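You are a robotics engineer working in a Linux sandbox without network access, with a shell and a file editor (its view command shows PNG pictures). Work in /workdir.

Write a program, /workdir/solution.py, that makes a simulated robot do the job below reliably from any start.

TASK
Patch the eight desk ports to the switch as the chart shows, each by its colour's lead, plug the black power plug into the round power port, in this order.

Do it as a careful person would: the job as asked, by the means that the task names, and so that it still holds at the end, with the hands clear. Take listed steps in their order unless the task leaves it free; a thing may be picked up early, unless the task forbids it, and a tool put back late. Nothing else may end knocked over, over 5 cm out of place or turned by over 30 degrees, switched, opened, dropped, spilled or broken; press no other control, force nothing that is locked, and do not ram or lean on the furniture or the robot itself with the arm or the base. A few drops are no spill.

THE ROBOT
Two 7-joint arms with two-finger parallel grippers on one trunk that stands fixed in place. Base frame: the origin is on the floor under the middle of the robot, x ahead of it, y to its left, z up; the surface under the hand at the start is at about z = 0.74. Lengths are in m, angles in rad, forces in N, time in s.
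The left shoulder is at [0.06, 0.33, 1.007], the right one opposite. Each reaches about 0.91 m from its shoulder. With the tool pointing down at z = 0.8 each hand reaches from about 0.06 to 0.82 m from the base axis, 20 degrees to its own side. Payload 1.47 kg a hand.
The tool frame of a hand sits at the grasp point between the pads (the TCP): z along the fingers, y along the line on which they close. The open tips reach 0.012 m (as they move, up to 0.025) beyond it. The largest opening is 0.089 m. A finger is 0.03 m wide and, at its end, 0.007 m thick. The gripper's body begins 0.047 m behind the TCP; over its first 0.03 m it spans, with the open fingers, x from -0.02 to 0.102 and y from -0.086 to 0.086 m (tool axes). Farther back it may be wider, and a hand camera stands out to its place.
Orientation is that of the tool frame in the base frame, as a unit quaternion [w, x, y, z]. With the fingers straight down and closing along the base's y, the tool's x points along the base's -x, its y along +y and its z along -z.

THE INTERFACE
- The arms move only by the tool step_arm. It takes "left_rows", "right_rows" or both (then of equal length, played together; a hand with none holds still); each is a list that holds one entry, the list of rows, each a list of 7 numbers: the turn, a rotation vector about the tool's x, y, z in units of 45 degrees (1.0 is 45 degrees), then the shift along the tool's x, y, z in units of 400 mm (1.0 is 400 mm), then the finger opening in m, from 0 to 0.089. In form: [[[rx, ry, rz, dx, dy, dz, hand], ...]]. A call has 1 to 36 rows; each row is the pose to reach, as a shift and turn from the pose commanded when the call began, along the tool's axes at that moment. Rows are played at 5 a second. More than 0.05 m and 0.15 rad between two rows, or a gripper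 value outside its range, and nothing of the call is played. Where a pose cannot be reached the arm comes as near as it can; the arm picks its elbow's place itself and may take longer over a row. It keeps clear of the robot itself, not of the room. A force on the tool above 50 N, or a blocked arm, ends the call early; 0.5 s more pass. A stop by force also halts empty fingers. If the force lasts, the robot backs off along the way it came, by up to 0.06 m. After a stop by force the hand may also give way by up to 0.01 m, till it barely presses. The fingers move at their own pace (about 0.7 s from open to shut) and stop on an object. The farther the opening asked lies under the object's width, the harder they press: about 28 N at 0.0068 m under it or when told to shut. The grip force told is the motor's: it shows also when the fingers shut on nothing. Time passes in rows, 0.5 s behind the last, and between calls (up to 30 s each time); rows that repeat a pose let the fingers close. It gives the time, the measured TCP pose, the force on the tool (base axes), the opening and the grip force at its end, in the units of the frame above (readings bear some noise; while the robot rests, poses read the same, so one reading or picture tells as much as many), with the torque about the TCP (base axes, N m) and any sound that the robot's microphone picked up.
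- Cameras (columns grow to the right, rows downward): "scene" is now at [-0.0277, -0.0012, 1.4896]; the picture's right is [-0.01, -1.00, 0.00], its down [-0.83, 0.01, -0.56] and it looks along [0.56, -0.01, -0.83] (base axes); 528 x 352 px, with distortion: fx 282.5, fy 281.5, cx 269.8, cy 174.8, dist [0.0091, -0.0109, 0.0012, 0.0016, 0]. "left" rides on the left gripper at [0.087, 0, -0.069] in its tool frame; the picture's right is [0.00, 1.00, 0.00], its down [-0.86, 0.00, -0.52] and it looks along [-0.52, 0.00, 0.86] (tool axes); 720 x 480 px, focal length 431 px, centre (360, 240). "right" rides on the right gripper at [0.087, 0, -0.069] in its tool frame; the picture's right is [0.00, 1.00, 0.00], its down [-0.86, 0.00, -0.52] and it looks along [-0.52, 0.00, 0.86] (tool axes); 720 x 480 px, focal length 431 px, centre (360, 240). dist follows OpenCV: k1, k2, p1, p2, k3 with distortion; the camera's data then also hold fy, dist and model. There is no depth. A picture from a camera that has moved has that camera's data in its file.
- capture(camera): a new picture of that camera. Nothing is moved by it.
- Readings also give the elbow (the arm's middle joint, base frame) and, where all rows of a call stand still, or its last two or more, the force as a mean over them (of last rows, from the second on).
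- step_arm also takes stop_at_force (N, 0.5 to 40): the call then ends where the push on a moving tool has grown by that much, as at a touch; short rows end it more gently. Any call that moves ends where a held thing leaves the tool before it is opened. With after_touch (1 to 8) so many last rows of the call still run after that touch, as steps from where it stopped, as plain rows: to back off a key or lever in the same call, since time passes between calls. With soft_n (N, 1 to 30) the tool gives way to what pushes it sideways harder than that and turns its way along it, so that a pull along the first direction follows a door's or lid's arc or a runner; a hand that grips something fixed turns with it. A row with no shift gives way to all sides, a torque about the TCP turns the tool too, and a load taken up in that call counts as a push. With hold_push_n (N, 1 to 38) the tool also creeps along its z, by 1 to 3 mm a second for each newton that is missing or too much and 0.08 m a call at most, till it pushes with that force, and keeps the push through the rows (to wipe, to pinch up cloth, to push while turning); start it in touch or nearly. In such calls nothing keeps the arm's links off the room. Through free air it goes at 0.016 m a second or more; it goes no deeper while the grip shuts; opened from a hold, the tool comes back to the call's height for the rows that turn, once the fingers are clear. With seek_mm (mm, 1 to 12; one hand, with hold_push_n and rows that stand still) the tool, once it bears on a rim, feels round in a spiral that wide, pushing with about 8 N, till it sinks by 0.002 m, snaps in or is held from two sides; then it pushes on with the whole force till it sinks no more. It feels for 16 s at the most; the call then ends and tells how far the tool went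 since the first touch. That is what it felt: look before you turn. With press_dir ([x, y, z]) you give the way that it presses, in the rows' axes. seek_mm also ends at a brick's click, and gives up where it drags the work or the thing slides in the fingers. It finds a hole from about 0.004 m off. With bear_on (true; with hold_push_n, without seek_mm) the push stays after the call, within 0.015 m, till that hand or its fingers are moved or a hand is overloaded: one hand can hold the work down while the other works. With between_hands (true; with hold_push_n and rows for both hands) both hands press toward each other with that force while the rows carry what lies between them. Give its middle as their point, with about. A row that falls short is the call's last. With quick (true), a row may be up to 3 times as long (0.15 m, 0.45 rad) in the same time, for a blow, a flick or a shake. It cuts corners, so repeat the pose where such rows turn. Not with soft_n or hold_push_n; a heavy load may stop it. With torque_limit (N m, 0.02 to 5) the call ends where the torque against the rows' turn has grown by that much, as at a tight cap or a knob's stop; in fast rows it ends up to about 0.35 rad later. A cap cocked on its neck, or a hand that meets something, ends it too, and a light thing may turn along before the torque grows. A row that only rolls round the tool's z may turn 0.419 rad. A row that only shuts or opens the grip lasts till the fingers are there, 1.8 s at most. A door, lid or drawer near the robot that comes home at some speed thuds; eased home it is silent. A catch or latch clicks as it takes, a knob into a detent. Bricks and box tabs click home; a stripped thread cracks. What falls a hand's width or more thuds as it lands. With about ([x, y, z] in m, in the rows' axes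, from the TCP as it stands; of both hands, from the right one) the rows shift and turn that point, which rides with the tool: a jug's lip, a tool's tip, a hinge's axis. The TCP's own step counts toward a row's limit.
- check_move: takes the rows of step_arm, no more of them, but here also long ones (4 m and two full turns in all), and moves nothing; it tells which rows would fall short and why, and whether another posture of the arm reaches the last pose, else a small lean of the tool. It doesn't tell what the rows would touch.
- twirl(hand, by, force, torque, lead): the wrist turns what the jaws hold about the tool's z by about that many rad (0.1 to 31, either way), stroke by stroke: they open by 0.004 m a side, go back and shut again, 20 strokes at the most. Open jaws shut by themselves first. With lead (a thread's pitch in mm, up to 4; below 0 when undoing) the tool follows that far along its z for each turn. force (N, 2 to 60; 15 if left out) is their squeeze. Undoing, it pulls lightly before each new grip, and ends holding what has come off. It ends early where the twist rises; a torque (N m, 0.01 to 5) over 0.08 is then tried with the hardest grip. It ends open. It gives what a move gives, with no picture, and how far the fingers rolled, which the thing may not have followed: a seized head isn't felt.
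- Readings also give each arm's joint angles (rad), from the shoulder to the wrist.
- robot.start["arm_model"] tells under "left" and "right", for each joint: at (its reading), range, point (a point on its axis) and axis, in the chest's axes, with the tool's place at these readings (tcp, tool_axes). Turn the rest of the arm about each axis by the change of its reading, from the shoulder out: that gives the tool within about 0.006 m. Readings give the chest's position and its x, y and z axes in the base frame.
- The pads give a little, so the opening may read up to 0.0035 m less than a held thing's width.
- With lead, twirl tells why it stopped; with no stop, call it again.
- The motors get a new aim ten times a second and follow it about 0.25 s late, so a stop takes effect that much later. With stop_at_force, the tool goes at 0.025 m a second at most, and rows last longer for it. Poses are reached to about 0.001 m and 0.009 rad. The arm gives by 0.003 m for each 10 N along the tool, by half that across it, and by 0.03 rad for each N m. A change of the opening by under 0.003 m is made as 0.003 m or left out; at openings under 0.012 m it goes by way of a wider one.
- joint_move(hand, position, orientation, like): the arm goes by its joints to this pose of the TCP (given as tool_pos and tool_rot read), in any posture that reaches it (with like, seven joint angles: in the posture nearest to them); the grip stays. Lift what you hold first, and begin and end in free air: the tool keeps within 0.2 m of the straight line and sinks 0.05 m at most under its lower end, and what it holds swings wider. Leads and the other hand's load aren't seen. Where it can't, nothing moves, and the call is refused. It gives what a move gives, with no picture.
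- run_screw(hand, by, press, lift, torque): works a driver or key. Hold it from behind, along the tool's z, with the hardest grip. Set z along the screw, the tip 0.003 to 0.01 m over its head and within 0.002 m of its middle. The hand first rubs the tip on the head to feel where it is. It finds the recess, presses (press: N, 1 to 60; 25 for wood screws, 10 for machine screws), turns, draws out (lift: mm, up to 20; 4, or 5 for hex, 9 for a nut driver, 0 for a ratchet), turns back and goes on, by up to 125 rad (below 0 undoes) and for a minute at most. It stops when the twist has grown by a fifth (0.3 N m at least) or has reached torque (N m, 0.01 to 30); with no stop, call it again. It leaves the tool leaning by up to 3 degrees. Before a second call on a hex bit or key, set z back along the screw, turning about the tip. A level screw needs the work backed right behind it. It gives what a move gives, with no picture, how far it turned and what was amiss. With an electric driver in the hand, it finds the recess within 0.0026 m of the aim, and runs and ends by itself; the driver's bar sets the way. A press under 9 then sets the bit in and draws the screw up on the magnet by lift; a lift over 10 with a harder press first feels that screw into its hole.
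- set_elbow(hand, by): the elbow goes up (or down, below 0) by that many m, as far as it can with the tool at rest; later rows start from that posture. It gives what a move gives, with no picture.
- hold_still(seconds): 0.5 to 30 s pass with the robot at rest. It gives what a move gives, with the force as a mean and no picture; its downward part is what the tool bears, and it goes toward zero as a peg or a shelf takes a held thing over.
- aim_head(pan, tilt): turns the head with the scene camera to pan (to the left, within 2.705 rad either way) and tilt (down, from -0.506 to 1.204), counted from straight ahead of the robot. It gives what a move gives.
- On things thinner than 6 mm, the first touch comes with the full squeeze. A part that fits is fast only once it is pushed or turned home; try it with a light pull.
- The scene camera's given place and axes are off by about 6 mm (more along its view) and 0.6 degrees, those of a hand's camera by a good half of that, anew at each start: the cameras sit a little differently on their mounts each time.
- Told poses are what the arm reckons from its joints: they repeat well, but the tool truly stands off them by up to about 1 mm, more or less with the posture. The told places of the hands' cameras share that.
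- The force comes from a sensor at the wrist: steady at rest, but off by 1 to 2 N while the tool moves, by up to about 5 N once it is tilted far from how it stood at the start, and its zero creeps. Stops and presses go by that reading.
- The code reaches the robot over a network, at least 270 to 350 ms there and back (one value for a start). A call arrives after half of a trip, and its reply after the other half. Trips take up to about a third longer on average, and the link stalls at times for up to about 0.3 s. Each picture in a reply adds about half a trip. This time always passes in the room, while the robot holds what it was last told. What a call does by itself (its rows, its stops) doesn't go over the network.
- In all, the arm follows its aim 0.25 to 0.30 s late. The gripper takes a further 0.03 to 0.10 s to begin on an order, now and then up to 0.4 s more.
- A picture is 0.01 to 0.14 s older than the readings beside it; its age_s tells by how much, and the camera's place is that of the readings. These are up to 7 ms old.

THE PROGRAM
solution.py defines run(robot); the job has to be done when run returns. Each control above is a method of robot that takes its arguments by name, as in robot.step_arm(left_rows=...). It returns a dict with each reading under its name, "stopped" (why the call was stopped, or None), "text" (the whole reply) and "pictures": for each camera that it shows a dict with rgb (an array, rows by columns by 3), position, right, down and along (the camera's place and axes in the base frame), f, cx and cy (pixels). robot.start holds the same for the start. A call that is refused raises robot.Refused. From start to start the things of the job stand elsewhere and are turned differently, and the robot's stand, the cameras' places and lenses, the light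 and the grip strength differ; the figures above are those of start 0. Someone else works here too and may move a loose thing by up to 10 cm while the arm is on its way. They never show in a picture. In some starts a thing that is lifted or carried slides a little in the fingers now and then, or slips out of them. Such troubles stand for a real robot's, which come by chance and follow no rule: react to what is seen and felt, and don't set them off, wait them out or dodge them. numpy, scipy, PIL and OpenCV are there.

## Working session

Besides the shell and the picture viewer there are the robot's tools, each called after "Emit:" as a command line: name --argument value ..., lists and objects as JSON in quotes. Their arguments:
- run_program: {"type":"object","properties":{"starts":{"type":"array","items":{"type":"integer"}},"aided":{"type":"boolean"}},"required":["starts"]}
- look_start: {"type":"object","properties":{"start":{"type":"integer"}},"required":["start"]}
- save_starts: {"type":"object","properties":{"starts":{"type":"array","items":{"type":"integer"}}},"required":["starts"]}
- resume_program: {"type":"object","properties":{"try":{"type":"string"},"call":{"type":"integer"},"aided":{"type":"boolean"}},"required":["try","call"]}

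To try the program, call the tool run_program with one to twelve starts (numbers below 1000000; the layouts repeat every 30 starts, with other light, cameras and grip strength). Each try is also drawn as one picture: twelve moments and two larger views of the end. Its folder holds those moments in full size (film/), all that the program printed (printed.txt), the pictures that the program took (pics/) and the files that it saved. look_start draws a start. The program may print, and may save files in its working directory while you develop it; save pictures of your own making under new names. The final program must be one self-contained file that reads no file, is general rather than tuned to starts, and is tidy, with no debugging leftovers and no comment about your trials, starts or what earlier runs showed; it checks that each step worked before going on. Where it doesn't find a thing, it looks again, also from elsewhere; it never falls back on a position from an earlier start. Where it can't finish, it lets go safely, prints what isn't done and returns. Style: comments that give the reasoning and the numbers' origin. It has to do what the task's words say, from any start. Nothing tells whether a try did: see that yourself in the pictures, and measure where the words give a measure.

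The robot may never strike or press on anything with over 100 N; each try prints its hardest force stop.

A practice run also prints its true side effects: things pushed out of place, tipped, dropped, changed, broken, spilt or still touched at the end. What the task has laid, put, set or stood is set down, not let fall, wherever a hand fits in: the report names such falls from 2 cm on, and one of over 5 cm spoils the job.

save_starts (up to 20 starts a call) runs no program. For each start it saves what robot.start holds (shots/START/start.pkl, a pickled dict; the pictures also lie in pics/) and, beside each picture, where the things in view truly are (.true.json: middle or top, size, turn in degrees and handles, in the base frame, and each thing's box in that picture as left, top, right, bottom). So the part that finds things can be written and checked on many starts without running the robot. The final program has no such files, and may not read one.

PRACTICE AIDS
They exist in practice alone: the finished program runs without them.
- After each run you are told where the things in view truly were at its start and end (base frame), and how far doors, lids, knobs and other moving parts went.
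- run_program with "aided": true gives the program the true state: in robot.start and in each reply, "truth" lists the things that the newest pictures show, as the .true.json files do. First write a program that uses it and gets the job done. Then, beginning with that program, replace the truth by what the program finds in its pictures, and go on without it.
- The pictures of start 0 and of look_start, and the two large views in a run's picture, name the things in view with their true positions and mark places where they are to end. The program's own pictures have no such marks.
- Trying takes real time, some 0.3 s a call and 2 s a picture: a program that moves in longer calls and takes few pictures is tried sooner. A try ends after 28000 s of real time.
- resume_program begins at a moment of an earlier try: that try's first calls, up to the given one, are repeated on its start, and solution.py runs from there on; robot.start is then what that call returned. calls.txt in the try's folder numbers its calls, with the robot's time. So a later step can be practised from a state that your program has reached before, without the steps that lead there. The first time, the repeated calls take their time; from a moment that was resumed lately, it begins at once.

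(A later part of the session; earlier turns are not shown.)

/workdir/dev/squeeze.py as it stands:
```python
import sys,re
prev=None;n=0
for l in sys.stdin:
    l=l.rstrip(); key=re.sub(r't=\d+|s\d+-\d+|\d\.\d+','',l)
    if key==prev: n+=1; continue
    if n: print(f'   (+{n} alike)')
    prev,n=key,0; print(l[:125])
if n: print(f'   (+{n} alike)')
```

Emit:
run_program --starts '[121,122,123,124,125,126,127,128,129,130,139,149]'

```text
start 121: the program ran to its end; ended at 1171 s after 457 calls; force stops 0; side effects: none; picture: runs/022_start121/film.png
truly, at the start (base frame, m): red patch lead middle [0.579, 0.345, 0.743]; yellow patch lead middle [0.433, 0.081, 0.742]; yellow plug middle [0.536, 0.148, 0.746], turned -64.0 degrees; yellow plug middle [0.55, 0.119, 0.746], turned -64.0 degrees; green patch lead middle [0.42, 0.47, 0.743]; green plug middle [0.543, 0.457, 0.746], turned -103.0 degrees; green plug middle [0.535, 0.425, 0.746], turned -103.0 degrees; blue patch lead middle [0.424, 0.263, 0.742]; blue plug middle [0.545, 0.29, 0.746], turned -85.0 degrees; blue plug middle [0.548, 0.257, 0.746], turned -85.0 degrees; orange patch lead middle [0.555, -0.275, 0.743]; orange plug middle [0.678, -0.27, 0.746], turned -95.0 degrees; orange plug middle [0.675, -0.303, 0.746], turned -95.0 degrees; purple patch lead middle [0.543, -0.415, 0.743]; purple plug middle [0.666, -0.413, 0.746], turned -97.0 degrees; purple plug middle [0.662, -0.446, 0.746], turned -97.0 degrees
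truly, at the end (base frame, m): red patch lead middle [0.55, 0.138, 0.773]; red plug middle [0.695, 0.12, 0.825], turned -90.0 degrees; red plug middle [0.59, 0.06, 0.772], turned -91.0 degrees; yellow patch lead middle [0.582, 0.045, 0.775]; yellow plug middle [0.695, 0.09, 0.825], turned -90.0 degrees; yellow plug middle [0.59, 0.12, 0.772], turned -89.0 degrees; green patch lead middle [0.552, 0.096, 0.779]; green plug middle [0.695, 0.06, 0.825], turned -90.0 degrees; green plug middle [0.59, 0.03, 0.772], turned -91.0 degrees; blue patch lead middle [0.548, 0.023, 0.771]; blue plug middle [0.59, 0.09, 0.772], turned -91.0 degrees; blue plug middle [0.695, 0.03, 0.825], turned -89.0 degrees; orange patch lead middle [0.546, -0.001, 0.773]; orange plug middle [0.695, 0.001, 0.825], turned -91.0 degrees; orange plug middle [0.59, -0.06, 0.772], turned -90.0 degrees; purple patch lead middle [0.57, -0.07, 0.783]
All eight leads and the power plug are in.

start 122: the program ran to its end; ended at 1145 s after 457 calls; force stops 0; side effects: none; picture: runs/022_start122/film.png
truly, at the start (base frame, m): red patch lead middle [0.559, 0.283, 0.743]; red plug middle [0.675, 0.325, 0.746], turned -78.0 degrees; red plug middle [0.682, 0.293, 0.746], turned -78.0 degrees; yellow patch lead middle [0.414, 0.216, 0.743]; yellow plug middle [0.535, 0.243, 0.746], turned -81.0 degrees; yellow plug middle [0.537, 0.215, 0.746], turned -83.0 degrees; green patch lead middle [0.464, 0.462, 0.743]; green plug middle [0.584, 0.49, 0.746], turned -85.0 degrees; green plug middle [0.587, 0.457, 0.746], turned -85.0 degrees; blue patch lead middle [0.442, 0.368, 0.743]; blue plug middle [0.565, 0.363, 0.746], turned -100.0 degrees; blue plug middle [0.56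, 0.33, 0.746], turned -100.0 degrees; orange patch lead middle [0.416, -0.204, 0.743]; orange plug middle [0.538, -0.22, 0.746], turned -105.0 degrees; orange plug middle [0.53, -0.251, 0.746], turned -105.0 degrees; purple patch lead middle [0.509, -0.406, 0.743]
truly, at the end (base frame, m): red patch lead middle [0.5, 0.188, 0.773]; red plug middle [0.645, 0.17, 0.825], turned -90.0 degrees; red plug middle [0.539, 0.11, 0.772], turned -91.0 degrees; yellow patch lead middle [0.533, 0.094, 0.772]; yellow plug middle [0.645, 0.139, 0.825], turned -88.0 degrees; yellow plug middle [0.54, 0.17, 0.772], turned -90.0 degrees; green patch lead middle [0.502, 0.147, 0.779]; green plug middle [0.645, 0.11, 0.825], turned -90.0 degrees; green plug middle [0.54, 0.08, 0.772], turned -92.0 degrees; blue patch lead middle [0.5, 0.073, 0.772]; blue plug middle [0.54, 0.14, 0.772], turned -91.0 degrees; blue plug middle [0.645, 0.08, 0.825], turned -90.0 degrees; orange patch lead middle [0.498, 0.06, 0.77]; orange plug middle [0.645, 0.05, 0.825], turned -91.0 degrees; orange plug middle [0.54, -0.01, 0.772], turned -90.0 degrees; purple patch lead middle [0.504, -0.018, 0.778]
All eight leads and the power plug are in.

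start 123: the program ran to its end; ended at 1982 s after 833 calls; force stops 0; side effects: none; picture: runs/022_start123/film.png
truly, at the start (base frame, m): red patch lead middle [0.437, 0.498, 0.743]; red plug middle [0.558, 0.523, 0.746], turned -86.0 degrees; red plug middle [0.56, 0.49, 0.746], turned -86.0 degrees; yellow patch lead middle [0.435, 0.358, 0.743]; yellow plug middle [0.556, 0.381, 0.746], turned -87.0 degrees; yellow plug middle [0.558, 0.348, 0.746], turned -87.0 degrees; green patch lead middle [0.578, 0.546, 0.743]; green plug middle [0.696, 0.565, 0.746], turned -78.0 degrees; green plug middle [0.703, 0.533, 0.746], turned -78.0 degrees; blue patch lead middle [0.542, 0.453, 0.743]; blue plug middle [0.665, 0.476, 0.746], turned -91.0 degrees; blue plug middle [0.664, 0.443, 0.746], turned -91.0 degrees; orange patch lead middle [0.43, -0.178, 0.744]; orange plug middle [0.54, -0.119, 0.746], turned -68.0 degrees; orange plug middle [0.55, -0.151, 0.746], turned -71.0 degrees; purple patch lead middle [0.412, -0.295, 0.743]
truly, at the end (base frame, m): red patch lead middle [0.501, 0.29, 0.773]; red plug middle [0.645, 0.27, 0.825], turned -90.0 degrees; red plug middle [0.54, 0.21, 0.772], turned -92.0 degrees; yellow patch lead middle [0.534, 0.194, 0.775]; yellow plug middle [0.645, 0.24, 0.825], turned -89.0 degrees; yellow plug middle [0.54, 0.27, 0.772], turned -90.0 degrees; green patch lead middle [0.511, 0.255, 0.78]; green plug middle [0.644, 0.21, 0.825], turned -90.0 degrees; green plug middle [0.539, 0.18, 0.772], turned -91.0 degrees; blue patch lead middle [0.501, 0.172, 0.77]; blue plug middle [0.54, 0.24, 0.772], turned -92.0 degrees; blue plug middle [0.645, 0.18, 0.825], turned -90.0 degrees; orange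 patch lead middle [0.498, 0.024, 0.756]; orange plug middle [0.535, -0.091, 0.747], turned 99.0 degrees; orange plug middle [0.52, -0.093, 0.747], turned 66.0 degrees; purple patch lead middle [0.503, 0.082, 0.78]
Not plugged in: the orange lead, the power plug

start 124: the program ran to its end; ended at 2335 s after 953 calls; force stops 0; side effects: none; picture: runs/022_start124/film.png
truly, at the start (base frame, m): red patch lead middle [0.507, 0.151, 0.743]; red plug middle [0.63, 0.14, 0.746], turned -103.0 degrees; red plug middle [0.623, 0.108, 0.746], turned -103.0 degrees; yellow patch lead middle [0.361, 0.033, 0.743]; yellow plug middle [0.484, 0.036, 0.746], turned -96.0 degrees; yellow plug middle [0.48, 0.004, 0.746], turned -96.0 degrees; green patch lead middle [0.467, 0.257, 0.743]; green plug middle [0.588, 0.229, 0.746], turned -111.0 degrees; green plug middle [0.576, 0.198, 0.746], turned -111.0 degrees; blue patch lead middle [0.581, 0.023, 0.743]; blue plug middle [0.678, 0.033, 0.746], turned -55.0 degrees; blue plug middle [0.697, 0.006, 0.746], turned -55.0 degrees; orange patch lead middle [0.324, -0.53, 0.742]; orange plug middle [0.436, -0.478, 0.746], turned -72.0 degrees; orange plug middle [0.446, -0.509, 0.746], turned -72.0 degrees; purple patch lead middle [0.5, -0.72, 0.743]
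truly, at the end (base frame, m): red patch lead middle [0.45, -0.063, 0.773]; red plug middle [0.595, -0.08, 0.825], turned -90.0 degrees; red plug middle [0.49, -0.14, 0.772], turned -90.0 degrees; yellow patch lead middle [0.478, -0.152, 0.778]; yellow plug middle [0.595, -0.11, 0.825], turned -90.0 degrees; yellow plug middle [0.49, -0.08, 0.772], turned -91.0 degrees; green patch lead middle [0.506, 0.325, 0.743]; green plug middle [0.593, 0.24, 0.746], turned -140.0 degrees; green plug middle [0.583, 0.23, 0.746], turned -141.0 degrees; blue patch lead middle [0.445, -0.178, 0.772]; blue plug middle [0.49, -0.11, 0.772], turned -90.0 degrees; blue plug middle [0.595, -0.17, 0.825], turned -89.0 degrees; orange patch lead middle [0.451, -0.183, 0.769]; orange plug middle [0.595, -0.2, 0.825], turned -91.0 degrees; orange plug middle [0.49, -0.26, 0.772], turned -90.0 degrees; purple patch lead middle [0.459, -0.267, 0.771]
Not plugged in: the green lead, the power plug

start 125: the program ran to its end; ended at 1196 s after 462 calls; force stops 0; side effects: none; picture: runs/022_start125/film.png
truly, at the start (base frame, m): red patch lead middle [0.392, 0.464, 0.742]; red plug middle [0.513, 0.489, 0.746], turned -87.0 degrees; red plug middle [0.515, 0.456, 0.746], turned -89.0 degrees; yellow patch lead middle [0.393, 0.385, 0.744]; yellow plug middle [0.511, 0.338, 0.746], turned -121.0 degrees; yellow plug middle [0.487, 0.312, 0.746], turned -115.0 degrees; green patch lead middle [0.51, 0.525, 0.743]; green plug middle [0.632, 0.538, 0.746], turned -87.0 degrees; green plug middle [0.633, 0.505, 0.746], turned -87.0 degrees; blue patch lead middle [0.349, 0.41, 0.744]; blue plug middle [0.473, 0.439, 0.747], turned -115.0 degrees; blue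 plug middle [0.466, 0.393, 0.747], turned -6.0 degrees; orange patch lead middle [0.5, -0.214, 0.743]; orange plug middle [0.619, -0.18, 0.746], turned -81.0 degrees; orange plug middle [0.622, -0.213, 0.746], turned -85.0 degrees; purple patch lead middle [0.539, -0.376, 0.743]
truly, at the end (base frame, m): red patch lead middle [0.5, 0.239, 0.772]; red plug middle [0.645, 0.22, 0.825], turned -91.0 degrees; red plug middle [0.54, 0.16, 0.772], turned -91.0 degrees; yellow patch lead middle [0.529, 0.149, 0.774]; yellow plug middle [0.645, 0.19, 0.825], turned -90.0 degrees; yellow plug middle [0.54, 0.22, 0.772], turned -90.0 degrees; green patch lead middle [0.508, 0.201, 0.777]; green plug middle [0.645, 0.16, 0.825], turned -90.0 degrees; green plug middle [0.54, 0.13, 0.772], turned -91.0 degrees; blue patch lead middle [0.518, 0.107, 0.772]; blue plug middle [0.54, 0.19, 0.772], turned 90.0 degrees; blue plug middle [0.645, 0.129, 0.825], turned 92.0 degrees; orange patch lead middle [0.49, 0.082, 0.773]; orange plug middle [0.645, 0.1, 0.825], turned -90.0 degrees; orange plug middle [0.54, 0.04, 0.772], turned -89.0 degrees; purple patch lead middle [0.5, 0.034, 0.787]
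All eight leads and the power plug are in.

start 126: the program ran to its end; ended at 1169 s after 454 calls; force stops 0; side effects: none; picture: runs/022_start126/film.png
truly, at the start (base frame, m): red patch lead middle [0.383, 0.486, 0.742]; red plug middle [0.505, 0.468, 0.746], turned -106.0 degrees; red plug middle [0.495, 0.436, 0.746], turned -106.0 degrees; yellow patch lead middle [0.407, 0.327, 0.742]; yellow plug middle [0.529, 0.345, 0.746], turned -89.0 degrees; yellow plug middle [0.529, 0.312, 0.746], turned -89.0 degrees; green patch lead middle [0.62, 0.476, 0.743]; green plug middle [0.743, 0.464, 0.746], turned -103.0 degrees; green plug middle [0.736, 0.431, 0.746], turned -103.0 degrees; blue patch lead middle [0.557, 0.385, 0.743]; blue plug middle [0.673, 0.422, 0.746], turned -76.0 degrees; blue plug middle [0.681, 0.39, 0.746], turned -76.0 degrees; orange patch lead middle [0.476, -0.171, 0.743]; orange plug middle [0.599, -0.175, 0.746], turned -100.0 degrees; orange plug middle [0.594, -0.208, 0.746], turned -100.0 degrees; purple patch lead middle [0.418, -0.395, 0.743]
truly, at the end (base frame, m): red patch lead middle [0.498, 0.196, 0.775]; red plug middle [0.645, 0.22, 0.825], turned -89.0 degrees; red plug middle [0.54, 0.16, 0.772], turned -88.0 degrees; yellow patch lead middle [0.527, 0.145, 0.778]; yellow plug middle [0.645, 0.19, 0.825], turned -89.0 degrees; yellow plug middle [0.54, 0.22, 0.772], turned -91.0 degrees; green patch lead middle [0.5, 0.196, 0.783]; green plug middle [0.645, 0.16, 0.825], turned -90.0 degrees; green plug middle [0.54, 0.13, 0.772], turned -91.0 degrees; blue patch lead middle [0.496, 0.137, 0.776]; blue plug middle [0.54, 0.19, 0.772], turned -92.0 degrees; blue plug middle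 [0.645, 0.13, 0.825], turned -90.0 degrees; orange patch lead middle [0.498, 0.109, 0.769]; orange plug middle [0.644, 0.1, 0.825], turned -90.0 degrees; orange plug middle [0.54, 0.04, 0.772], turned -90.0 degrees; purple patch lead middle [0.502, 0.033, 0.78]
All eight leads and the power plug are in.

start 127: the program ran to its end; ended at 1038 s after 418 calls; force stops 0; side effects: none; picture: runs/022_start127/film.png
truly, at the start (base frame, m): red patch lead middle [0.621, 0.42, 0.743]; red plug middle [0.73, 0.402, 0.746], turned -83.0 degrees; red plug middle [0.734, 0.37, 0.746], turned -83.0 degrees; yellow patch lead middle [0.465, 0.291, 0.743]; yellow plug middle [0.586, 0.311, 0.746], turned -88.0 degrees; yellow plug middle [0.587, 0.278, 0.746], turned -88.0 degrees; green patch lead middle [0.503, 0.586, 0.743]; green plug middle [0.622, 0.554, 0.746], turned -112.0 degrees; green plug middle [0.61, 0.524, 0.746], turned -112.0 degrees; blue patch lead middle [0.532, 0.392, 0.743]; blue plug middle [0.656, 0.386, 0.746], turned -100.0 degrees; blue plug middle [0.65, 0.354, 0.746], turned -100.0 degrees; orange patch lead middle [0.463, -0.247, 0.743]; orange plug middle [0.561, -0.172, 0.746], turned -61.0 degrees; orange plug middle [0.577, -0.201, 0.746], turned -61.0 degrees; purple patch lead middle [0.443, -0.42, 0.742]
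truly, at the end (base frame, m): red patch lead middle [0.574, 0.261, 0.775]; red plug middle [0.695, 0.22, 0.825], turned -90.0 degrees; red plug middle [0.59, 0.16, 0.772], turned -91.0 degrees; yellow patch lead middle [0.584, 0.145, 0.772]; yellow plug middle [0.695, 0.19, 0.825], turned -90.0 degrees; yellow plug middle [0.59, 0.22, 0.772], turned -89.0 degrees; green patch lead middle [0.553, 0.198, 0.779]; green plug middle [0.695, 0.16, 0.825], turned -90.0 degrees; green plug middle [0.59, 0.13, 0.772], turned -91.0 degrees; blue patch lead middle [0.551, 0.122, 0.772]; blue plug middle [0.59, 0.19, 0.772], turned -91.0 degrees; blue plug middle [0.695, 0.13, 0.825], turned -89.0 degrees; orange patch lead middle [0.548, 0.111, 0.77]; orange plug middle [0.695, 0.101, 0.825], turned -91.0 degrees; orange plug middle [0.59, 0.04, 0.772], turned -89.0 degrees; purple patch lead middle [0.553, 0.033, 0.778]
All eight leads and the power plug are in.

start 128: the program ran to its end; ended at 1106 s after 442 calls; force stops 0; side effects: none; picture: runs/022_start128/film.png
truly, at the start (base frame, m): red patch lead middle [0.541, 0.389, 0.743]; red plug middle [0.665, 0.403, 0.746], turned -96.0 degrees; red plug middle [0.662, 0.37, 0.746], turned -96.0 degrees; yellow patch lead middle [0.346, 0.183, 0.742]; yellow plug middle [0.457, 0.237, 0.746], turned -72.0 degrees; yellow plug middle [0.467, 0.206, 0.746], turned -72.0 degrees; green patch lead middle [0.432, 0.448, 0.743]; green plug middle [0.555, 0.449, 0.746], turned -97.0 degrees; green plug middle [0.551, 0.417, 0.746], turned -97.0 degrees; blue patch lead middle [0.512, 0.26, 0.743]; blue plug middle [0.619, 0.284, 0.746], turned -59.0 degrees; blue plug middle [0.636, 0.256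, 0.746], turned -59.0 degrees; orange patch lead middle [0.329, -0.281, 0.742]; orange plug middle [0.452, -0.276, 0.746], turned -95.0 degrees; orange plug middle [0.449, -0.309, 0.746], turned -95.0 degrees; purple patch lead middle [0.322, -0.408, 0.742]
truly, at the end (base frame, m): red patch lead middle [0.448, 0.134, 0.773]; red plug middle [0.595, 0.12, 0.825], turned -90.0 degrees; red plug middle [0.49, 0.06, 0.772], turned -91.0 degrees; yellow patch lead middle [0.477, 0.045, 0.778]; yellow plug middle [0.595, 0.091, 0.825], turned -92.0 degrees; yellow plug middle [0.49, 0.12, 0.772], turned -90.0 degrees; green patch lead middle [0.452, 0.096, 0.778]; green plug middle [0.595, 0.06, 0.825], turned -90.0 degrees; green plug middle [0.49, 0.03, 0.772], turned -91.0 degrees; blue patch lead middle [0.451, 0.029, 0.775]; blue plug middle [0.49, 0.09, 0.772], turned -90.0 degrees; blue plug middle [0.595, 0.03, 0.825], turned -89.0 degrees; orange patch lead middle [0.451, 0.011, 0.767]; orange plug middle [0.595, 0.001, 0.825], turned -91.0 degrees; orange plug middle [0.49, -0.06, 0.772], turned -90.0 degrees; purple patch lead middle [0.459, -0.042, 0.774]
All eight leads and the power plug are in.

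start 129: the program ran to its end; ended at 2464 s after 949 calls; force stops 0; side effects: none; picture: runs/022_start129/film.png
truly, at the start (base frame, m): red patch lead middle [0.625, 0.447, 0.745]; red plug middle [0.724, 0.516, 0.746], turned -60.0 degrees; red plug middle [0.741, 0.487, 0.746], turned -60.0 degrees; yellow patch lead middle [0.43, 0.335, 0.742]; yellow plug middle [0.55, 0.308, 0.746], turned -110.0 degrees; yellow plug middle [0.539, 0.277, 0.746], turned -110.0 degrees; green patch lead middle [0.585, 0.632, 0.743]; green plug middle [0.705, 0.605, 0.746], turned -110.0 degrees; green plug middle [0.694, 0.574, 0.746], turned -110.0 degrees; blue patch lead middle [0.534, 0.535, 0.743]; blue plug middle [0.655, 0.51, 0.746], turned -110.0 degrees; blue plug middle [0.644, 0.479, 0.746], turned -110.0 degrees; orange patch lead middle [0.57, -0.099, 0.743]; orange plug middle [0.692, -0.082, 0.746], turned -90.0 degrees; orange plug middle [0.692, -0.115, 0.746], turned -90.0 degrees; purple patch lead middle [0.607, -0.313, 0.743]
truly, at the end (base frame, m): red patch lead middle [0.573, 0.322, 0.793]; red plug middle [0.695, 0.32, 0.824], turned 90.0 degrees; red plug middle [0.589, 0.261, 0.772], turned -92.0 degrees; yellow patch lead middle [0.581, 0.243, 0.773]; yellow plug middle [0.695, 0.29, 0.825], turned -88.0 degrees; yellow plug middle [0.59, 0.32, 0.772], turned -89.0 degrees; green patch lead middle [0.543, 0.291, 0.794]; green plug middle [0.695, 0.26, 0.825], turned -91.0 degrees; green plug middle [0.59, 0.23, 0.772], turned -91.0 degrees; blue patch lead middle [0.543, 0.238, 0.782]; blue plug middle [0.59, 0.29, 0.772], turned -90.0 degrees; blue plug middle [0.695, 0.23, 0.825], turned -91.0 degrees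; orange patch lead middle [0.552, 0.208, 0.772]; orange plug middle [0.695, 0.2, 0.825], turned -91.0 degrees; orange plug middle [0.59, 0.14, 0.772], turned -89.0 degrees; purple patch lead middle [0.554, 0.132, 0.778]
All eight leads and the power plug are in.

start 130: the program ran to its end; ended at 1125 s after 448 calls; force stops 0; side effects: none; picture: runs/022_start130/film.png
truly, at the start (base frame, m): red patch lead middle [0.624, 0.374, 0.743]; red plug middle [0.742, 0.354, 0.746], turned -99.0 degrees; red plug middle [0.737, 0.321, 0.746], turned -99.0 degrees; yellow patch lead middle [0.516, 0.256, 0.743]; yellow plug middle [0.635, 0.288, 0.746], turned -82.0 degrees; yellow plug middle [0.639, 0.256, 0.746], turned -82.0 degrees; green patch lead middle [0.639, 0.442, 0.743]; green plug middle [0.765, 0.444, 0.746], turned -96.0 degrees; green plug middle [0.757, 0.413, 0.746], turned -99.0 degrees; blue patch lead middle [0.558, 0.416, 0.744]; blue plug middle [0.678, 0.402, 0.746], turned -104.0 degrees; blue plug middle [0.674, 0.369, 0.746], turned -105.0 degrees; orange patch lead middle [0.424, -0.223, 0.742]; orange plug middle [0.547, -0.229, 0.746], turned -100.0 degrees; orange plug middle [0.542, -0.261, 0.746], turned -100.0 degrees; purple patch lead middle [0.544, -0.462, 0.743]
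truly, at the end (base frame, m): red patch lead middle [0.554, 0.167, 0.786]; red plug middle [0.695, 0.17, 0.825], turned -89.0 degrees; red plug middle [0.59, 0.11, 0.772], turned -91.0 degrees; yellow patch lead middle [0.569, 0.104, 0.775]; yellow plug middle [0.695, 0.14, 0.825], turned -91.0 degrees; yellow plug middle [0.59, 0.17, 0.772], turned -91.0 degrees; green patch lead middle [0.549, 0.147, 0.787]; green plug middle [0.695, 0.11, 0.825], turned -90.0 degrees; green plug middle [0.59, 0.081, 0.772], turned -92.0 degrees; blue patch lead middle [0.55, 0.112, 0.787]; blue plug middle [0.59, 0.14, 0.772], turned -90.0 degrees; blue plug middle [0.695, 0.08, 0.825], turned -89.0 degrees; orange patch lead middle [0.56, 0.07, 0.772]; orange plug middle [0.695, 0.05, 0.825], turned -91.0 degrees; orange plug middle [0.59, -0.01, 0.772], turned -90.0 degrees; purple patch lead middle [0.553, -0.016, 0.778]
All eight leads and the power plug are in.

start 139: the program ran to its end; ended at 1663 s after 668 calls; force stops 0; side effects: none; picture: runs/022_start139/film.png
truly, at the start (base frame, m): red patch lead middle [0.623, 0.401, 0.743]; red plug middle [0.713, 0.387, 0.746], turned -64.0 degrees; red plug middle [0.728, 0.357, 0.746], turned -64.0 degrees; yellow patch lead middle [0.493, 0.354, 0.744]; yellow plug middle [0.61, 0.334, 0.746], turned -108.0 degrees; yellow plug middle [0.608, 0.3, 0.746], turned -108.0 degrees; green patch lead middle [0.581, 0.532, 0.743]; green plug middle [0.703, 0.516, 0.746], turned -105.0 degrees; green plug middle [0.695, 0.484, 0.746], turned -105.0 degrees; blue patch lead middle [0.419, 0.42, 0.744]; blue plug middle [0.544, 0.424, 0.746], turned -93.0 degrees; blue plug middle [0.536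, 0.396, 0.746], turned -88.0 degrees; orange patch lead middle [0.414, -0.137, 0.743]; orange plug middle [0.532, -0.173, 0.746], turned -115.0 degrees; orange plug middle [0.518, -0.203, 0.746], turned -115.0 degrees; purple patch lead middle [0.44, -0.438, 0.743]
truly, at the end (base frame, m): red patch lead middle [0.53, 0.256, 0.772]; red plug middle [0.645, 0.221, 0.825], turned -92.0 degrees; red plug middle [0.54, 0.16, 0.772], turned -92.0 degrees; yellow patch lead middle [0.518, 0.162, 0.802]; yellow plug middle [0.54, 0.22, 0.772], turned 89.0 degrees; yellow plug middle [0.645, 0.19, 0.825], turned 90.0 degrees; green patch lead middle [0.496, 0.192, 0.772]; green plug middle [0.644, 0.16, 0.825], turned -89.0 degrees; green plug middle [0.539, 0.131, 0.772], turned -92.0 degrees; blue patch lead middle [0.498, 0.179, 0.775]; blue plug middle [0.54, 0.19, 0.772], turned -90.0 degrees; blue plug middle [0.645, 0.13, 0.825], turned -91.0 degrees; orange patch lead middle [0.5, 0.119, 0.772]; orange plug middle [0.645, 0.1, 0.825], turned -91.0 degrees; orange plug middle [0.54, 0.04, 0.772], turned -90.0 degrees; purple patch lead middle [0.502, 0.034, 0.779]
All eight leads and the power plug are in.

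start 149: the program ran to its end; ended at 1986 s after 762 calls; force stops 0; side effects: none; picture: runs/022_start149/film.png
truly, at the start (base frame, m): red patch lead middle [0.617, 0.368, 0.743]; red plug middle [0.728, 0.401, 0.746], turned -66.0 degrees; red plug middle [0.742, 0.371, 0.746], turned -66.0 degrees; yellow patch lead middle [0.451, 0.332, 0.742]; yellow plug middle [0.573, 0.313, 0.746], turned -106.0 degrees; yellow plug middle [0.564, 0.281, 0.746], turned -106.0 degrees; green patch lead middle [0.535, 0.583, 0.743]; green plug middle [0.651, 0.539, 0.746], turned -118.0 degrees; green plug middle [0.635, 0.51, 0.746], turned -118.0 degrees; blue patch lead middle [0.54, 0.409, 0.743]; blue plug middle [0.663, 0.416, 0.746], turned -94.0 degrees; blue plug middle [0.661, 0.383, 0.746], turned -94.0 degrees; orange patch lead middle [0.482, -0.216, 0.744]; orange plug middle [0.596, -0.163, 0.746], turned -72.0 degrees; orange plug middle [0.6, -0.194, 0.746], turned -69.0 degrees; purple patch lead middle [0.427, -0.389, 0.742]
truly, at the end (base frame, m): red patch lead middle [0.556, 0.25, 0.773]; red plug middle [0.695, 0.22, 0.825], turned -91.0 degrees; red plug middle [0.59, 0.16, 0.772], turned -91.0 degrees; yellow patch lead middle [0.575, 0.145, 0.779]; yellow plug middle [0.695, 0.19, 0.825], turned -89.0 degrees; yellow plug middle [0.59, 0.22, 0.772], turned -90.0 degrees; green patch lead middle [0.548, 0.195, 0.785]; green plug middle [0.695, 0.16, 0.825], turned -90.0 degrees; green plug middle [0.59, 0.13, 0.772], turned -91.0 degrees; blue patch lead middle [0.543, 0.143, 0.778]; blue plug middle [0.59, 0.19, 0.772], turned -90.0 degrees; blue plug middle [0.695, 0.13, 0.825], turned -90.0 degrees;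 orange patch lead middle [0.573, 0.12, 0.8]; orange plug middle [0.694, 0.101, 0.825], turned -92.0 degrees; orange plug middle [0.589, 0.04, 0.772], turned -90.0 degrees; purple patch lead middle [0.571, 0.031, 0.782]
All eight leads and the power plug are in.
```

```bash
cd /workdir && ./sum.sh 022_start123 022_start124 022_start129 022_start139 022_start149 | sed -E 's/( (stop|short))+/ ~/g' | python3 dev/squeeze.py | grep -v '^check' | cut -c1-115
```

```text
##### 022_start123
  ok: wh0 wh1
yellow 0 t=170 | l 1.60 direct0 p-10.8 p-10.4 p-13.2 p-14.5 p-12. p-5.5 SNAP s25-30
  ok: ye1 bl0 bl1 re0
red 1 t=457 | l 0.38 direct1 SLIP[ 4. -3. 0.4] 0.41 0.25 ~ s47-49
  ok: re1
pink 0 t=579 | r 0.32 direct0 p-10.3 p-8.5 p-10.8 p-6.3 SNAP s54-57
  ok: pi1
orange 0 t=695 | r 3.12 cable ~ s62-63
orange 0 t=736 | r 3.46 cable s64-65
   (+2 alike)
orange 0 t=838 | r 0.12 direct0 NOT TAKEN s73-76
orange 0 t=857 | l 1.55 direct0 NOT TAKEN s77-80
orange 0 t=883 | l 3.56 direct1 NOT TAKEN s81-84
orange 0 t=914 | r 3.76 direct0 NOT TAKEN s85-88
  ok: pu0 pu1 gr0 gr1
orange 0 t=1207 | l 0.56 direct1 NOT TAKEN s108-111
orange 0 t=1239 | r 1.12 direct0 NOT TAKEN s112-115
   (+2 alike)
orange 0 t=1315 | l 5.55 direct0 NOT TAKEN s124-127
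orange 0 t=1340 | l 6.79 NOT TAKEN s128-132
orange 0 t=1386 | l 8.56 direct1 NOT TAKEN s133-136
orange 0 t=1416 | r 8.78 direct0 NOT TAKEN s137-140
orange 0 t=1473 | r 0.14 direct0 NOT TAKEN s143-146
orange 0 t=1500 | l 1.55 direct0 NOT TAKEN s147-150
orange 0 t=1523 | r 2.78 direct0 NOT TAKEN s151-154
   (+1 alike)
orange 0 t=1579 | l 5.58 direct0 NOT TAKEN s159-162
orange 0 t=1604 | r 6.75 direct0 NOT TAKEN s163-166
orange 0 t=1636 | l 7.79 NOT TAKEN s167-170
orange 0 t=1677 | r 9.12 direct0 NOT TAKEN s171-174
orange 0 t=1726 | r 0.12 direct0 NOT TAKEN s177-180
orange 0 t=1752 | l 1.58 direct0 NOT TAKEN s181-184
orange 0 t=1778 | r 2.78 direct0 NOT TAKEN s185-188
   (+1 alike)
orange 0 t=1835 | l 5.58 direct0 NOT TAKEN s193-196
orange 0 t=1859 | l 6.79 NOT TAKEN s197-201
orange 0 t=1904 | r 7.78 direct0 NOT TAKEN s202-205
   (+1 alike)
##### 022_start124
  ok: ye0 ye1 or0 or1
white 0 t=288 | r 3.68 cable NOT TAKEN s33-37
   (+1 alike)
white 0 t=348 | r 3.77 cable ~ NOT TAKEN s43-47
white 0 t=392 | r 4.34 cable s48-52
   (+2 alike)
white 0 t=537 | r 2.47 s57-58
white 0 t=586 | r 3.22 outer ~ s59-60
blue 0 t=626 | r 3.56 cable s61-62
blue 0 t=663 | r 0.13 direct1 NOT TAKEN s63-64
blue 0 t=686 | r 1.52 direct1 p-7.5 p-6.9 SNAP s65-68
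  ok: bl1
red 0 t=809 | l 0.59 direct0 NOT TAKEN s73-77
red 0 t=836 | r 1.77 direct0 NOT TAKEN s78-82
red 0 t=866 | l 3.36 NOT TAKEN s83-87
red 0 t=903 | l 4.59 direct0 NOT TAKEN s88-92
red 0 t=933 | r 5.92 direct0 NOT TAKEN s93-97
red 0 t=964 | l 7.36 NOT TAKEN s98-102
red 0 t=1002 | l 8.59 direct0 NOT TAKEN s103-107
red 0 t=1031 | r 9.59 NOT TAKEN s108-112
  ok: pi0 pi1
green 0 t=1184 NO GRIP s121-123
   (+7 alike)
  ok: pu0 pu1
green 0 t=1392 NO GRIP s149-150
   (+7 alike)
  ok: wh0
white 1 t=1506 | r 3.67 cable ~ s169-173
   (+1 alike)
white 1 t=1616 | r 2.55 s179-180
  ok: wh1
red 0 t=1708 | l 0.59 direct0 NOT TAKEN s185-189
red 0 t=1735 | r 1.92 direct0 NOT TAKEN s190-194
red 0 t=1764 | l 3.36 NOT TAKEN s195-199
red 0 t=1800 | l 4.59 direct0 NOT TAKEN s200-204
red 0 t=1828 | r 5.92 direct0 NOT TAKEN s205-209
red 0 t=1857 | l 7.35 NOT TAKEN s210-214
red 0 t=1892 | l 8.59 direct0 NOT TAKEN s215-219
red 0 t=1920 | r 9.64 NOT TAKEN s220-224
green 0 t=1975 NO GRIP s227-228
   (+7 alike)
red 0 t=2040 | l 0.59 direct0 NOT TAKEN s243-247
red 0 t=2064 | l 3.37 cable ~ NOT TAKEN s248-249
red 0 t=2089 | l 2.88 cable s250-251
  ok: re0 re1
green 0 t=2260 NO GRIP s262-263
   (+7 alike)
##### 022_start129
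yellow 0 t=88 | l 1.52 outer s17-18
  ok: ye0 ye1 wh0 wh1 or0 or1 re0
red 1 t=503 | l 0.33 direct1 NOT TAKEN s47-48
red 1 t=519 | l 4.34 cable ~ NOT TAKEN s49-50
red 1 t=547 | l 2.33 direct1 NOT TAKEN s51-52
red 1 t=565 | l 5.46 cable ~ NOT TAKEN s53-55
   (+4 alike)
  ok: pi0 pi1 bl0
blue 1 t=865 | l 0.39 direct0 ~ NOT TAKEN s77-78
  ok: bl1
green 0 t=952 | l 0.33 direct0 p-10.7 p-3.4 SNAP s83-86
  ok: gr1
purple 0 t=1076 | r 1.52 s92-94
  ok: pu0 pu1
red 1 t=1259 | l 4.03 cable s105-109
   (+1 alike)
red 1 t=1354 | l 4.31 cable ~ s115-119
red 1 t=1410 | l 4.20 cable ~ NOT TAKEN s120-124
red 1 t=1448 | l 4.38 cable ~ s125-129
   (+3 alike)
red 1 t=1682 | l 4.40 cable ~ s148-153
   (+1 alike)
red 1 t=1788 | l 0.36 direct1 ODD0.012 ~ sq125 sq12 sh0 tip s160-161
red 1 t=1862 | l 0.34 direct1 p-18.8 p-19.1 p-17.2 p-18.7 p-19. !ALLOW [0.576 0.457 0.766 3.69  0.145 0. p-11.4 p-1
red 1 t=1988 | l 0.43 direct1 ODD0.012 sq12 sh0 ~ tip s170-172
red 1 t=2061 | l 0.41 direct1 ODD0.012 sq12 sq12 sh1 ~ tip s173-175
red 1 t=2157 | l 0.35 direct1 ODD0.0179 sh0 tip s176-178
red 1 t=2227 | l 0.35 direct1 ODD0.0179 sq12 sq135 SLIP[-5.25 0. -0.25] 0.61 0.12 !ALLOW [ 0.607  0.591  0.77   2.6
black 0 t=2336 | r 2.47 s187-188
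  ok: bl0
end 0 t=2445 s192-193
##### 022_start139
white 0 t=85 | r 2.58 cable s17-18
  ok: wh0 wh1 or0 or1 bl0 bl1
yellow 0 t=444 NO GRIP s43-43
   (+7 alike)
  ok: pi0 pi1 re0 re1
green 0 t=725 | l 0.60 direct0 ~ p-5.3 SNAP s74-78
  ok: gr1
purple 0 t=850 | r 0.51 direct0 p-7.6 p-6.2 SNAP s84-87
  ok: pu1
yellow 0 t=993 NO GRIP s95-95
   (+4 alike)
yellow 0 t=1008 | l 5.38 cable ~ NOT TAKEN s100-101
yellow 0 t=1032 NO GRIP s102-103
   (+1 alike)
yellow 0 t=1062 NO GRIP s107-107
yellow 0 t=1065 | l 4.74 cable s108-109
yellow 0 t=1095 | l 3.19 cable ~ NOT TAKEN s110-111
yellow 0 t=1118 | l 6.45 cable NOT TAKEN s112-113
yellow 0 t=1133 | l 1.81 direct0 NOT TAKEN s114-115
yellow 0 t=1147 | r 6.08 cable ~ s116-117
yellow 0 t=1191 | l 3.52 cable s118-119
   (+1 alike)
yellow 0 t=1288 | l 4.35 cable ~ s127-128
   (+1 alike)
yellow 0 t=1373 | l 3.44 outer s132-133
  ok: ye0 ye1
black 0 t=1540 | r 1.49 s144-145
  ok: bl0
end 0 t=1645 s149-150
##### 022_start149
  ok: wh0 wh1 ye0 ye1 re0
red 1 t=326 | l 4.52 cable s37-38
  ok: re1 bl0 bl1 pi0 pi1
orange 0 t=624 | l 3.77 cable ~ s59-63
orange 0 t=687 | r 2.58 cable ~ NOT TAKEN s64-65
orange 0 t=718 | r 2.78 cable s66-68
   (+1 alike)
orange 0 t=786 | l 0.24 direct1 SLIP[2. 0. 0.2] 0.59 0.12 !ALLOW [ 0.492 -0.087  0.772  1.173 -0.2 s71-73
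orange 0 t=850 | r 3.35 outer s74-75
  ok: or0
orange 1 t=942 | l 0.15 direct1 ODD0.0119 sq137 p-13.8 p-12.4 p-14.6 p-14.7 p-13.3 p-12.2 p-11.2 p-12.4 p-12.2 p-11
orange 1 t=1067 | l 0.13 direct1 ODD0.0119 sq133 p-11.2 p-11.3 p-12.7 p-13.3 p-12.2 !ALLOW [ 0.5   -0.107  0.774  0
orange 1 t=1185 | l 0.11 direct1 ODD0.018 sq137 p-0.1 wig SLIP[-0.5 0. -0.57] 0.47 0.20 !ALLOW [ 0.48  -0.087  0.76
orange 1 t=1306 ~ | l 0.18 direct1 ODD0.0176 sq144 p-5.8 SNAP s99-102
  ok: gr0 gr1
purple 0 t=1489 | r 0.50 direct0 SLIP[1.25 0. 0.18] 0.68 0.15 !ALLOW [ 0.534 -0.355  0.768 -2.967  0.1 s112-114
purple 0 t=1560 | r 0.50 direct0 SLIP[ 7.5 -1. 0.28] -0.00 0.06 sh0 ~ LOST s115-117
purple 0 t=1650 | r 0.50 direct0 SLIP[1.75 0. 0.15] 0.71 0.11 !ALLOW [ 0.526 -0.202  0.768 -2.817  0.1 sh0 s118-120
  ok: pu0
purple 1 t=1794 | r 2.56 cable s125-126
  ok: pu1
  ok: bl0
end 0 t=1966 s136-137
```

```bash
cd /workdir; ls; wc -l src/*.py; cat src/a_head.py src/b_view.py
```

```text
build.sh
dev
mont.py
pics
runs
sh2.py
shots
show.py
solution.py
src
start0
sum.sh
tr.sh
trace.txt
v
   65 src/a_head.py
   53 src/b_view.py
   69 src/c_rack.py
   51 src/d_calib.py
   37 src/e_colour.py
  282 src/f_plan.py
  197 src/g_arm.py
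  677 src/h_job.py
 1431 total
import collections
import contextlib
import functools
import itertools
from dataclasses import dataclass, replace

import cv2
import numpy as np
from scipy import ndimage
from scipy.optimize import least_squares, linear_sum_assignment
from scipy.spatial.transform import Rotation

TABLE = 0.74
UP = np.array([0.0, 0.0, 1.0])

PITCH = 0.030
PORT_Y = (3.5 - np.arange(8)) * PITCH
SWITCH_Z, PANEL_X, PANEL_Z, POWER_Y = 0.032, 0.105, 0.085, -0.145
RACK_LEFT, RACK_RIGHT = 0.140, -0.170
SWITCH_TOP, PANEL_TOP, PANEL_DEPTH = 0.055, 0.120, 0.045


def rot(axis, angle):
    return Rotation.from_euler(axis, angle).as_matrix()


def unit(angle):
    return np.stack([np.cos(angle), np.sin(angle), np.zeros_like(angle)], -1)


def wrap(angle):
    return (angle + np.pi) % (2 * np.pi) - np.pi


def grid(xs, ys, zs):
    return np.array(list(itertools.product(np.atleast_1d(xs), np.atleast_1d(ys), np.atleast_1d(zs))))


class Frame:
    def __init__(self, origin, axes):
        self.origin, self.axes = np.array(origin, float), np.array(axes, float)

    @classmethod
    def level(cls, x, y, z, yaw):
        return cls([x, y, z], rot("z", yaw))

    @property
    def yaw(self):
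        return np.arctan2(self.axes[1, 0], self.axes[0, 0])

    def out(self, points):
        return np.asarray(points) @ self.axes.T + self.origin

    def into(self, points):
        return (np.asarray(points) - self.origin) @ self.axes

    def __mul__(self, other):
        return Frame(self.out(other.origin), self.axes @ other.axes)

    def inverse(self):
        return Frame(-self.origin @ self.axes, self.axes.T)


def nudge(six):
    return Frame(six[:3], Rotation.from_rotvec(six[3:]).as_matrix())


class View:
    def __init__(self, picture, error=np.zeros(6), opening=None):
        self.rgb = picture["rgb"].astype(np.float32)
        axes = np.array([picture["right"], picture["down"], picture["along"]]).T
        self.told = Frame(picture["position"], Rotation.from_matrix(axes).as_matrix())
        self.pose = self.told * nudge(error)
        self.focal = np.array([picture["f"], picture.get("fy", picture["f"])])
        self.centre = np.array([picture["cx"], picture["cy"]]) - 0.5
        self.dist = picture.get("dist")
        self.log = np.log(self.rgb.mean(axis=2) + 8)
        self.free = np.ones(self.log.shape, np.float32)
        if opening is not None:
            self.mask_fingers(opening)

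    def mask_fingers(self, opening):
        for side in (-1, 1):
            inner = opening / 2 - 0.003
            corners = grid([-0.018, 0.018], side * np.array([inner, inner + 0.013]), [-0.04, tip_reach(opening) + 0.003])
            knuckle = grid([-0.018, 0.018], side * (inner + 0.035), -0.035)
            points = MOUNT.into(np.vstack([corners, knuckle]))
            hull = cv2.convexHull((points[:, :2] / points[:, 2:] * self.focal + self.centre).astype(np.int32))
            cv2.fillConvexPoly(self.free, hull, 0)
        self.free = cv2.erode(self.free, np.ones((15, 15), np.uint8))

    def project(self, points, pose=None):
        p = (pose or self.pose).into(points)
        xy = p[..., :2] / np.maximum(p[..., 2:], 1e-3)
        if self.dist is not None:
            r2 = np.minimum((xy ** 2).sum(-1, keepdims=True), 2.0)
            xy = xy * (1 + self.dist[0] * r2 + self.dist[1] * r2 ** 2)
        return xy * self.focal + self.centre

    def on_level(self, pixels, z):
        xy = (np.asarray(pixels, float) - self.centre) / self.focal
        rays = np.concatenate([xy, np.ones_like(xy[..., :1])], -1) @ self.pose.axes.T
        return self.pose.origin + rays * ((z - self.pose.origin[2]) / rays[..., 2:])


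def sample(image, pixels):
    flat = np.clip(pixels.reshape(-1, 2), -10, 1e4).astype(np.float32)
    count = len(flat)
    flat = np.vstack([flat, np.zeros((-count % 1024, 2), np.float32)]).reshape(-1, 1024, 2)
    values = cv2.remap(image, flat, None, cv2.INTER_LINEAR, borderMode=cv2.BORDER_CONSTANT)
    return values.reshape(-1, *image.shape[2:])[:count].reshape(*pixels.shape[:-1], *image.shape[2:])


def tip_reach(opening):
    return 0.025 - 0.013 * (opening / 0.089) ** 2


MOUNT = Frame([0.0866, 0.0, -0.0686], np.array([[0, 1, 0], [-0.85592, 0, -0.51711], [-0.51711, 0, 0.85592]]).T)
```

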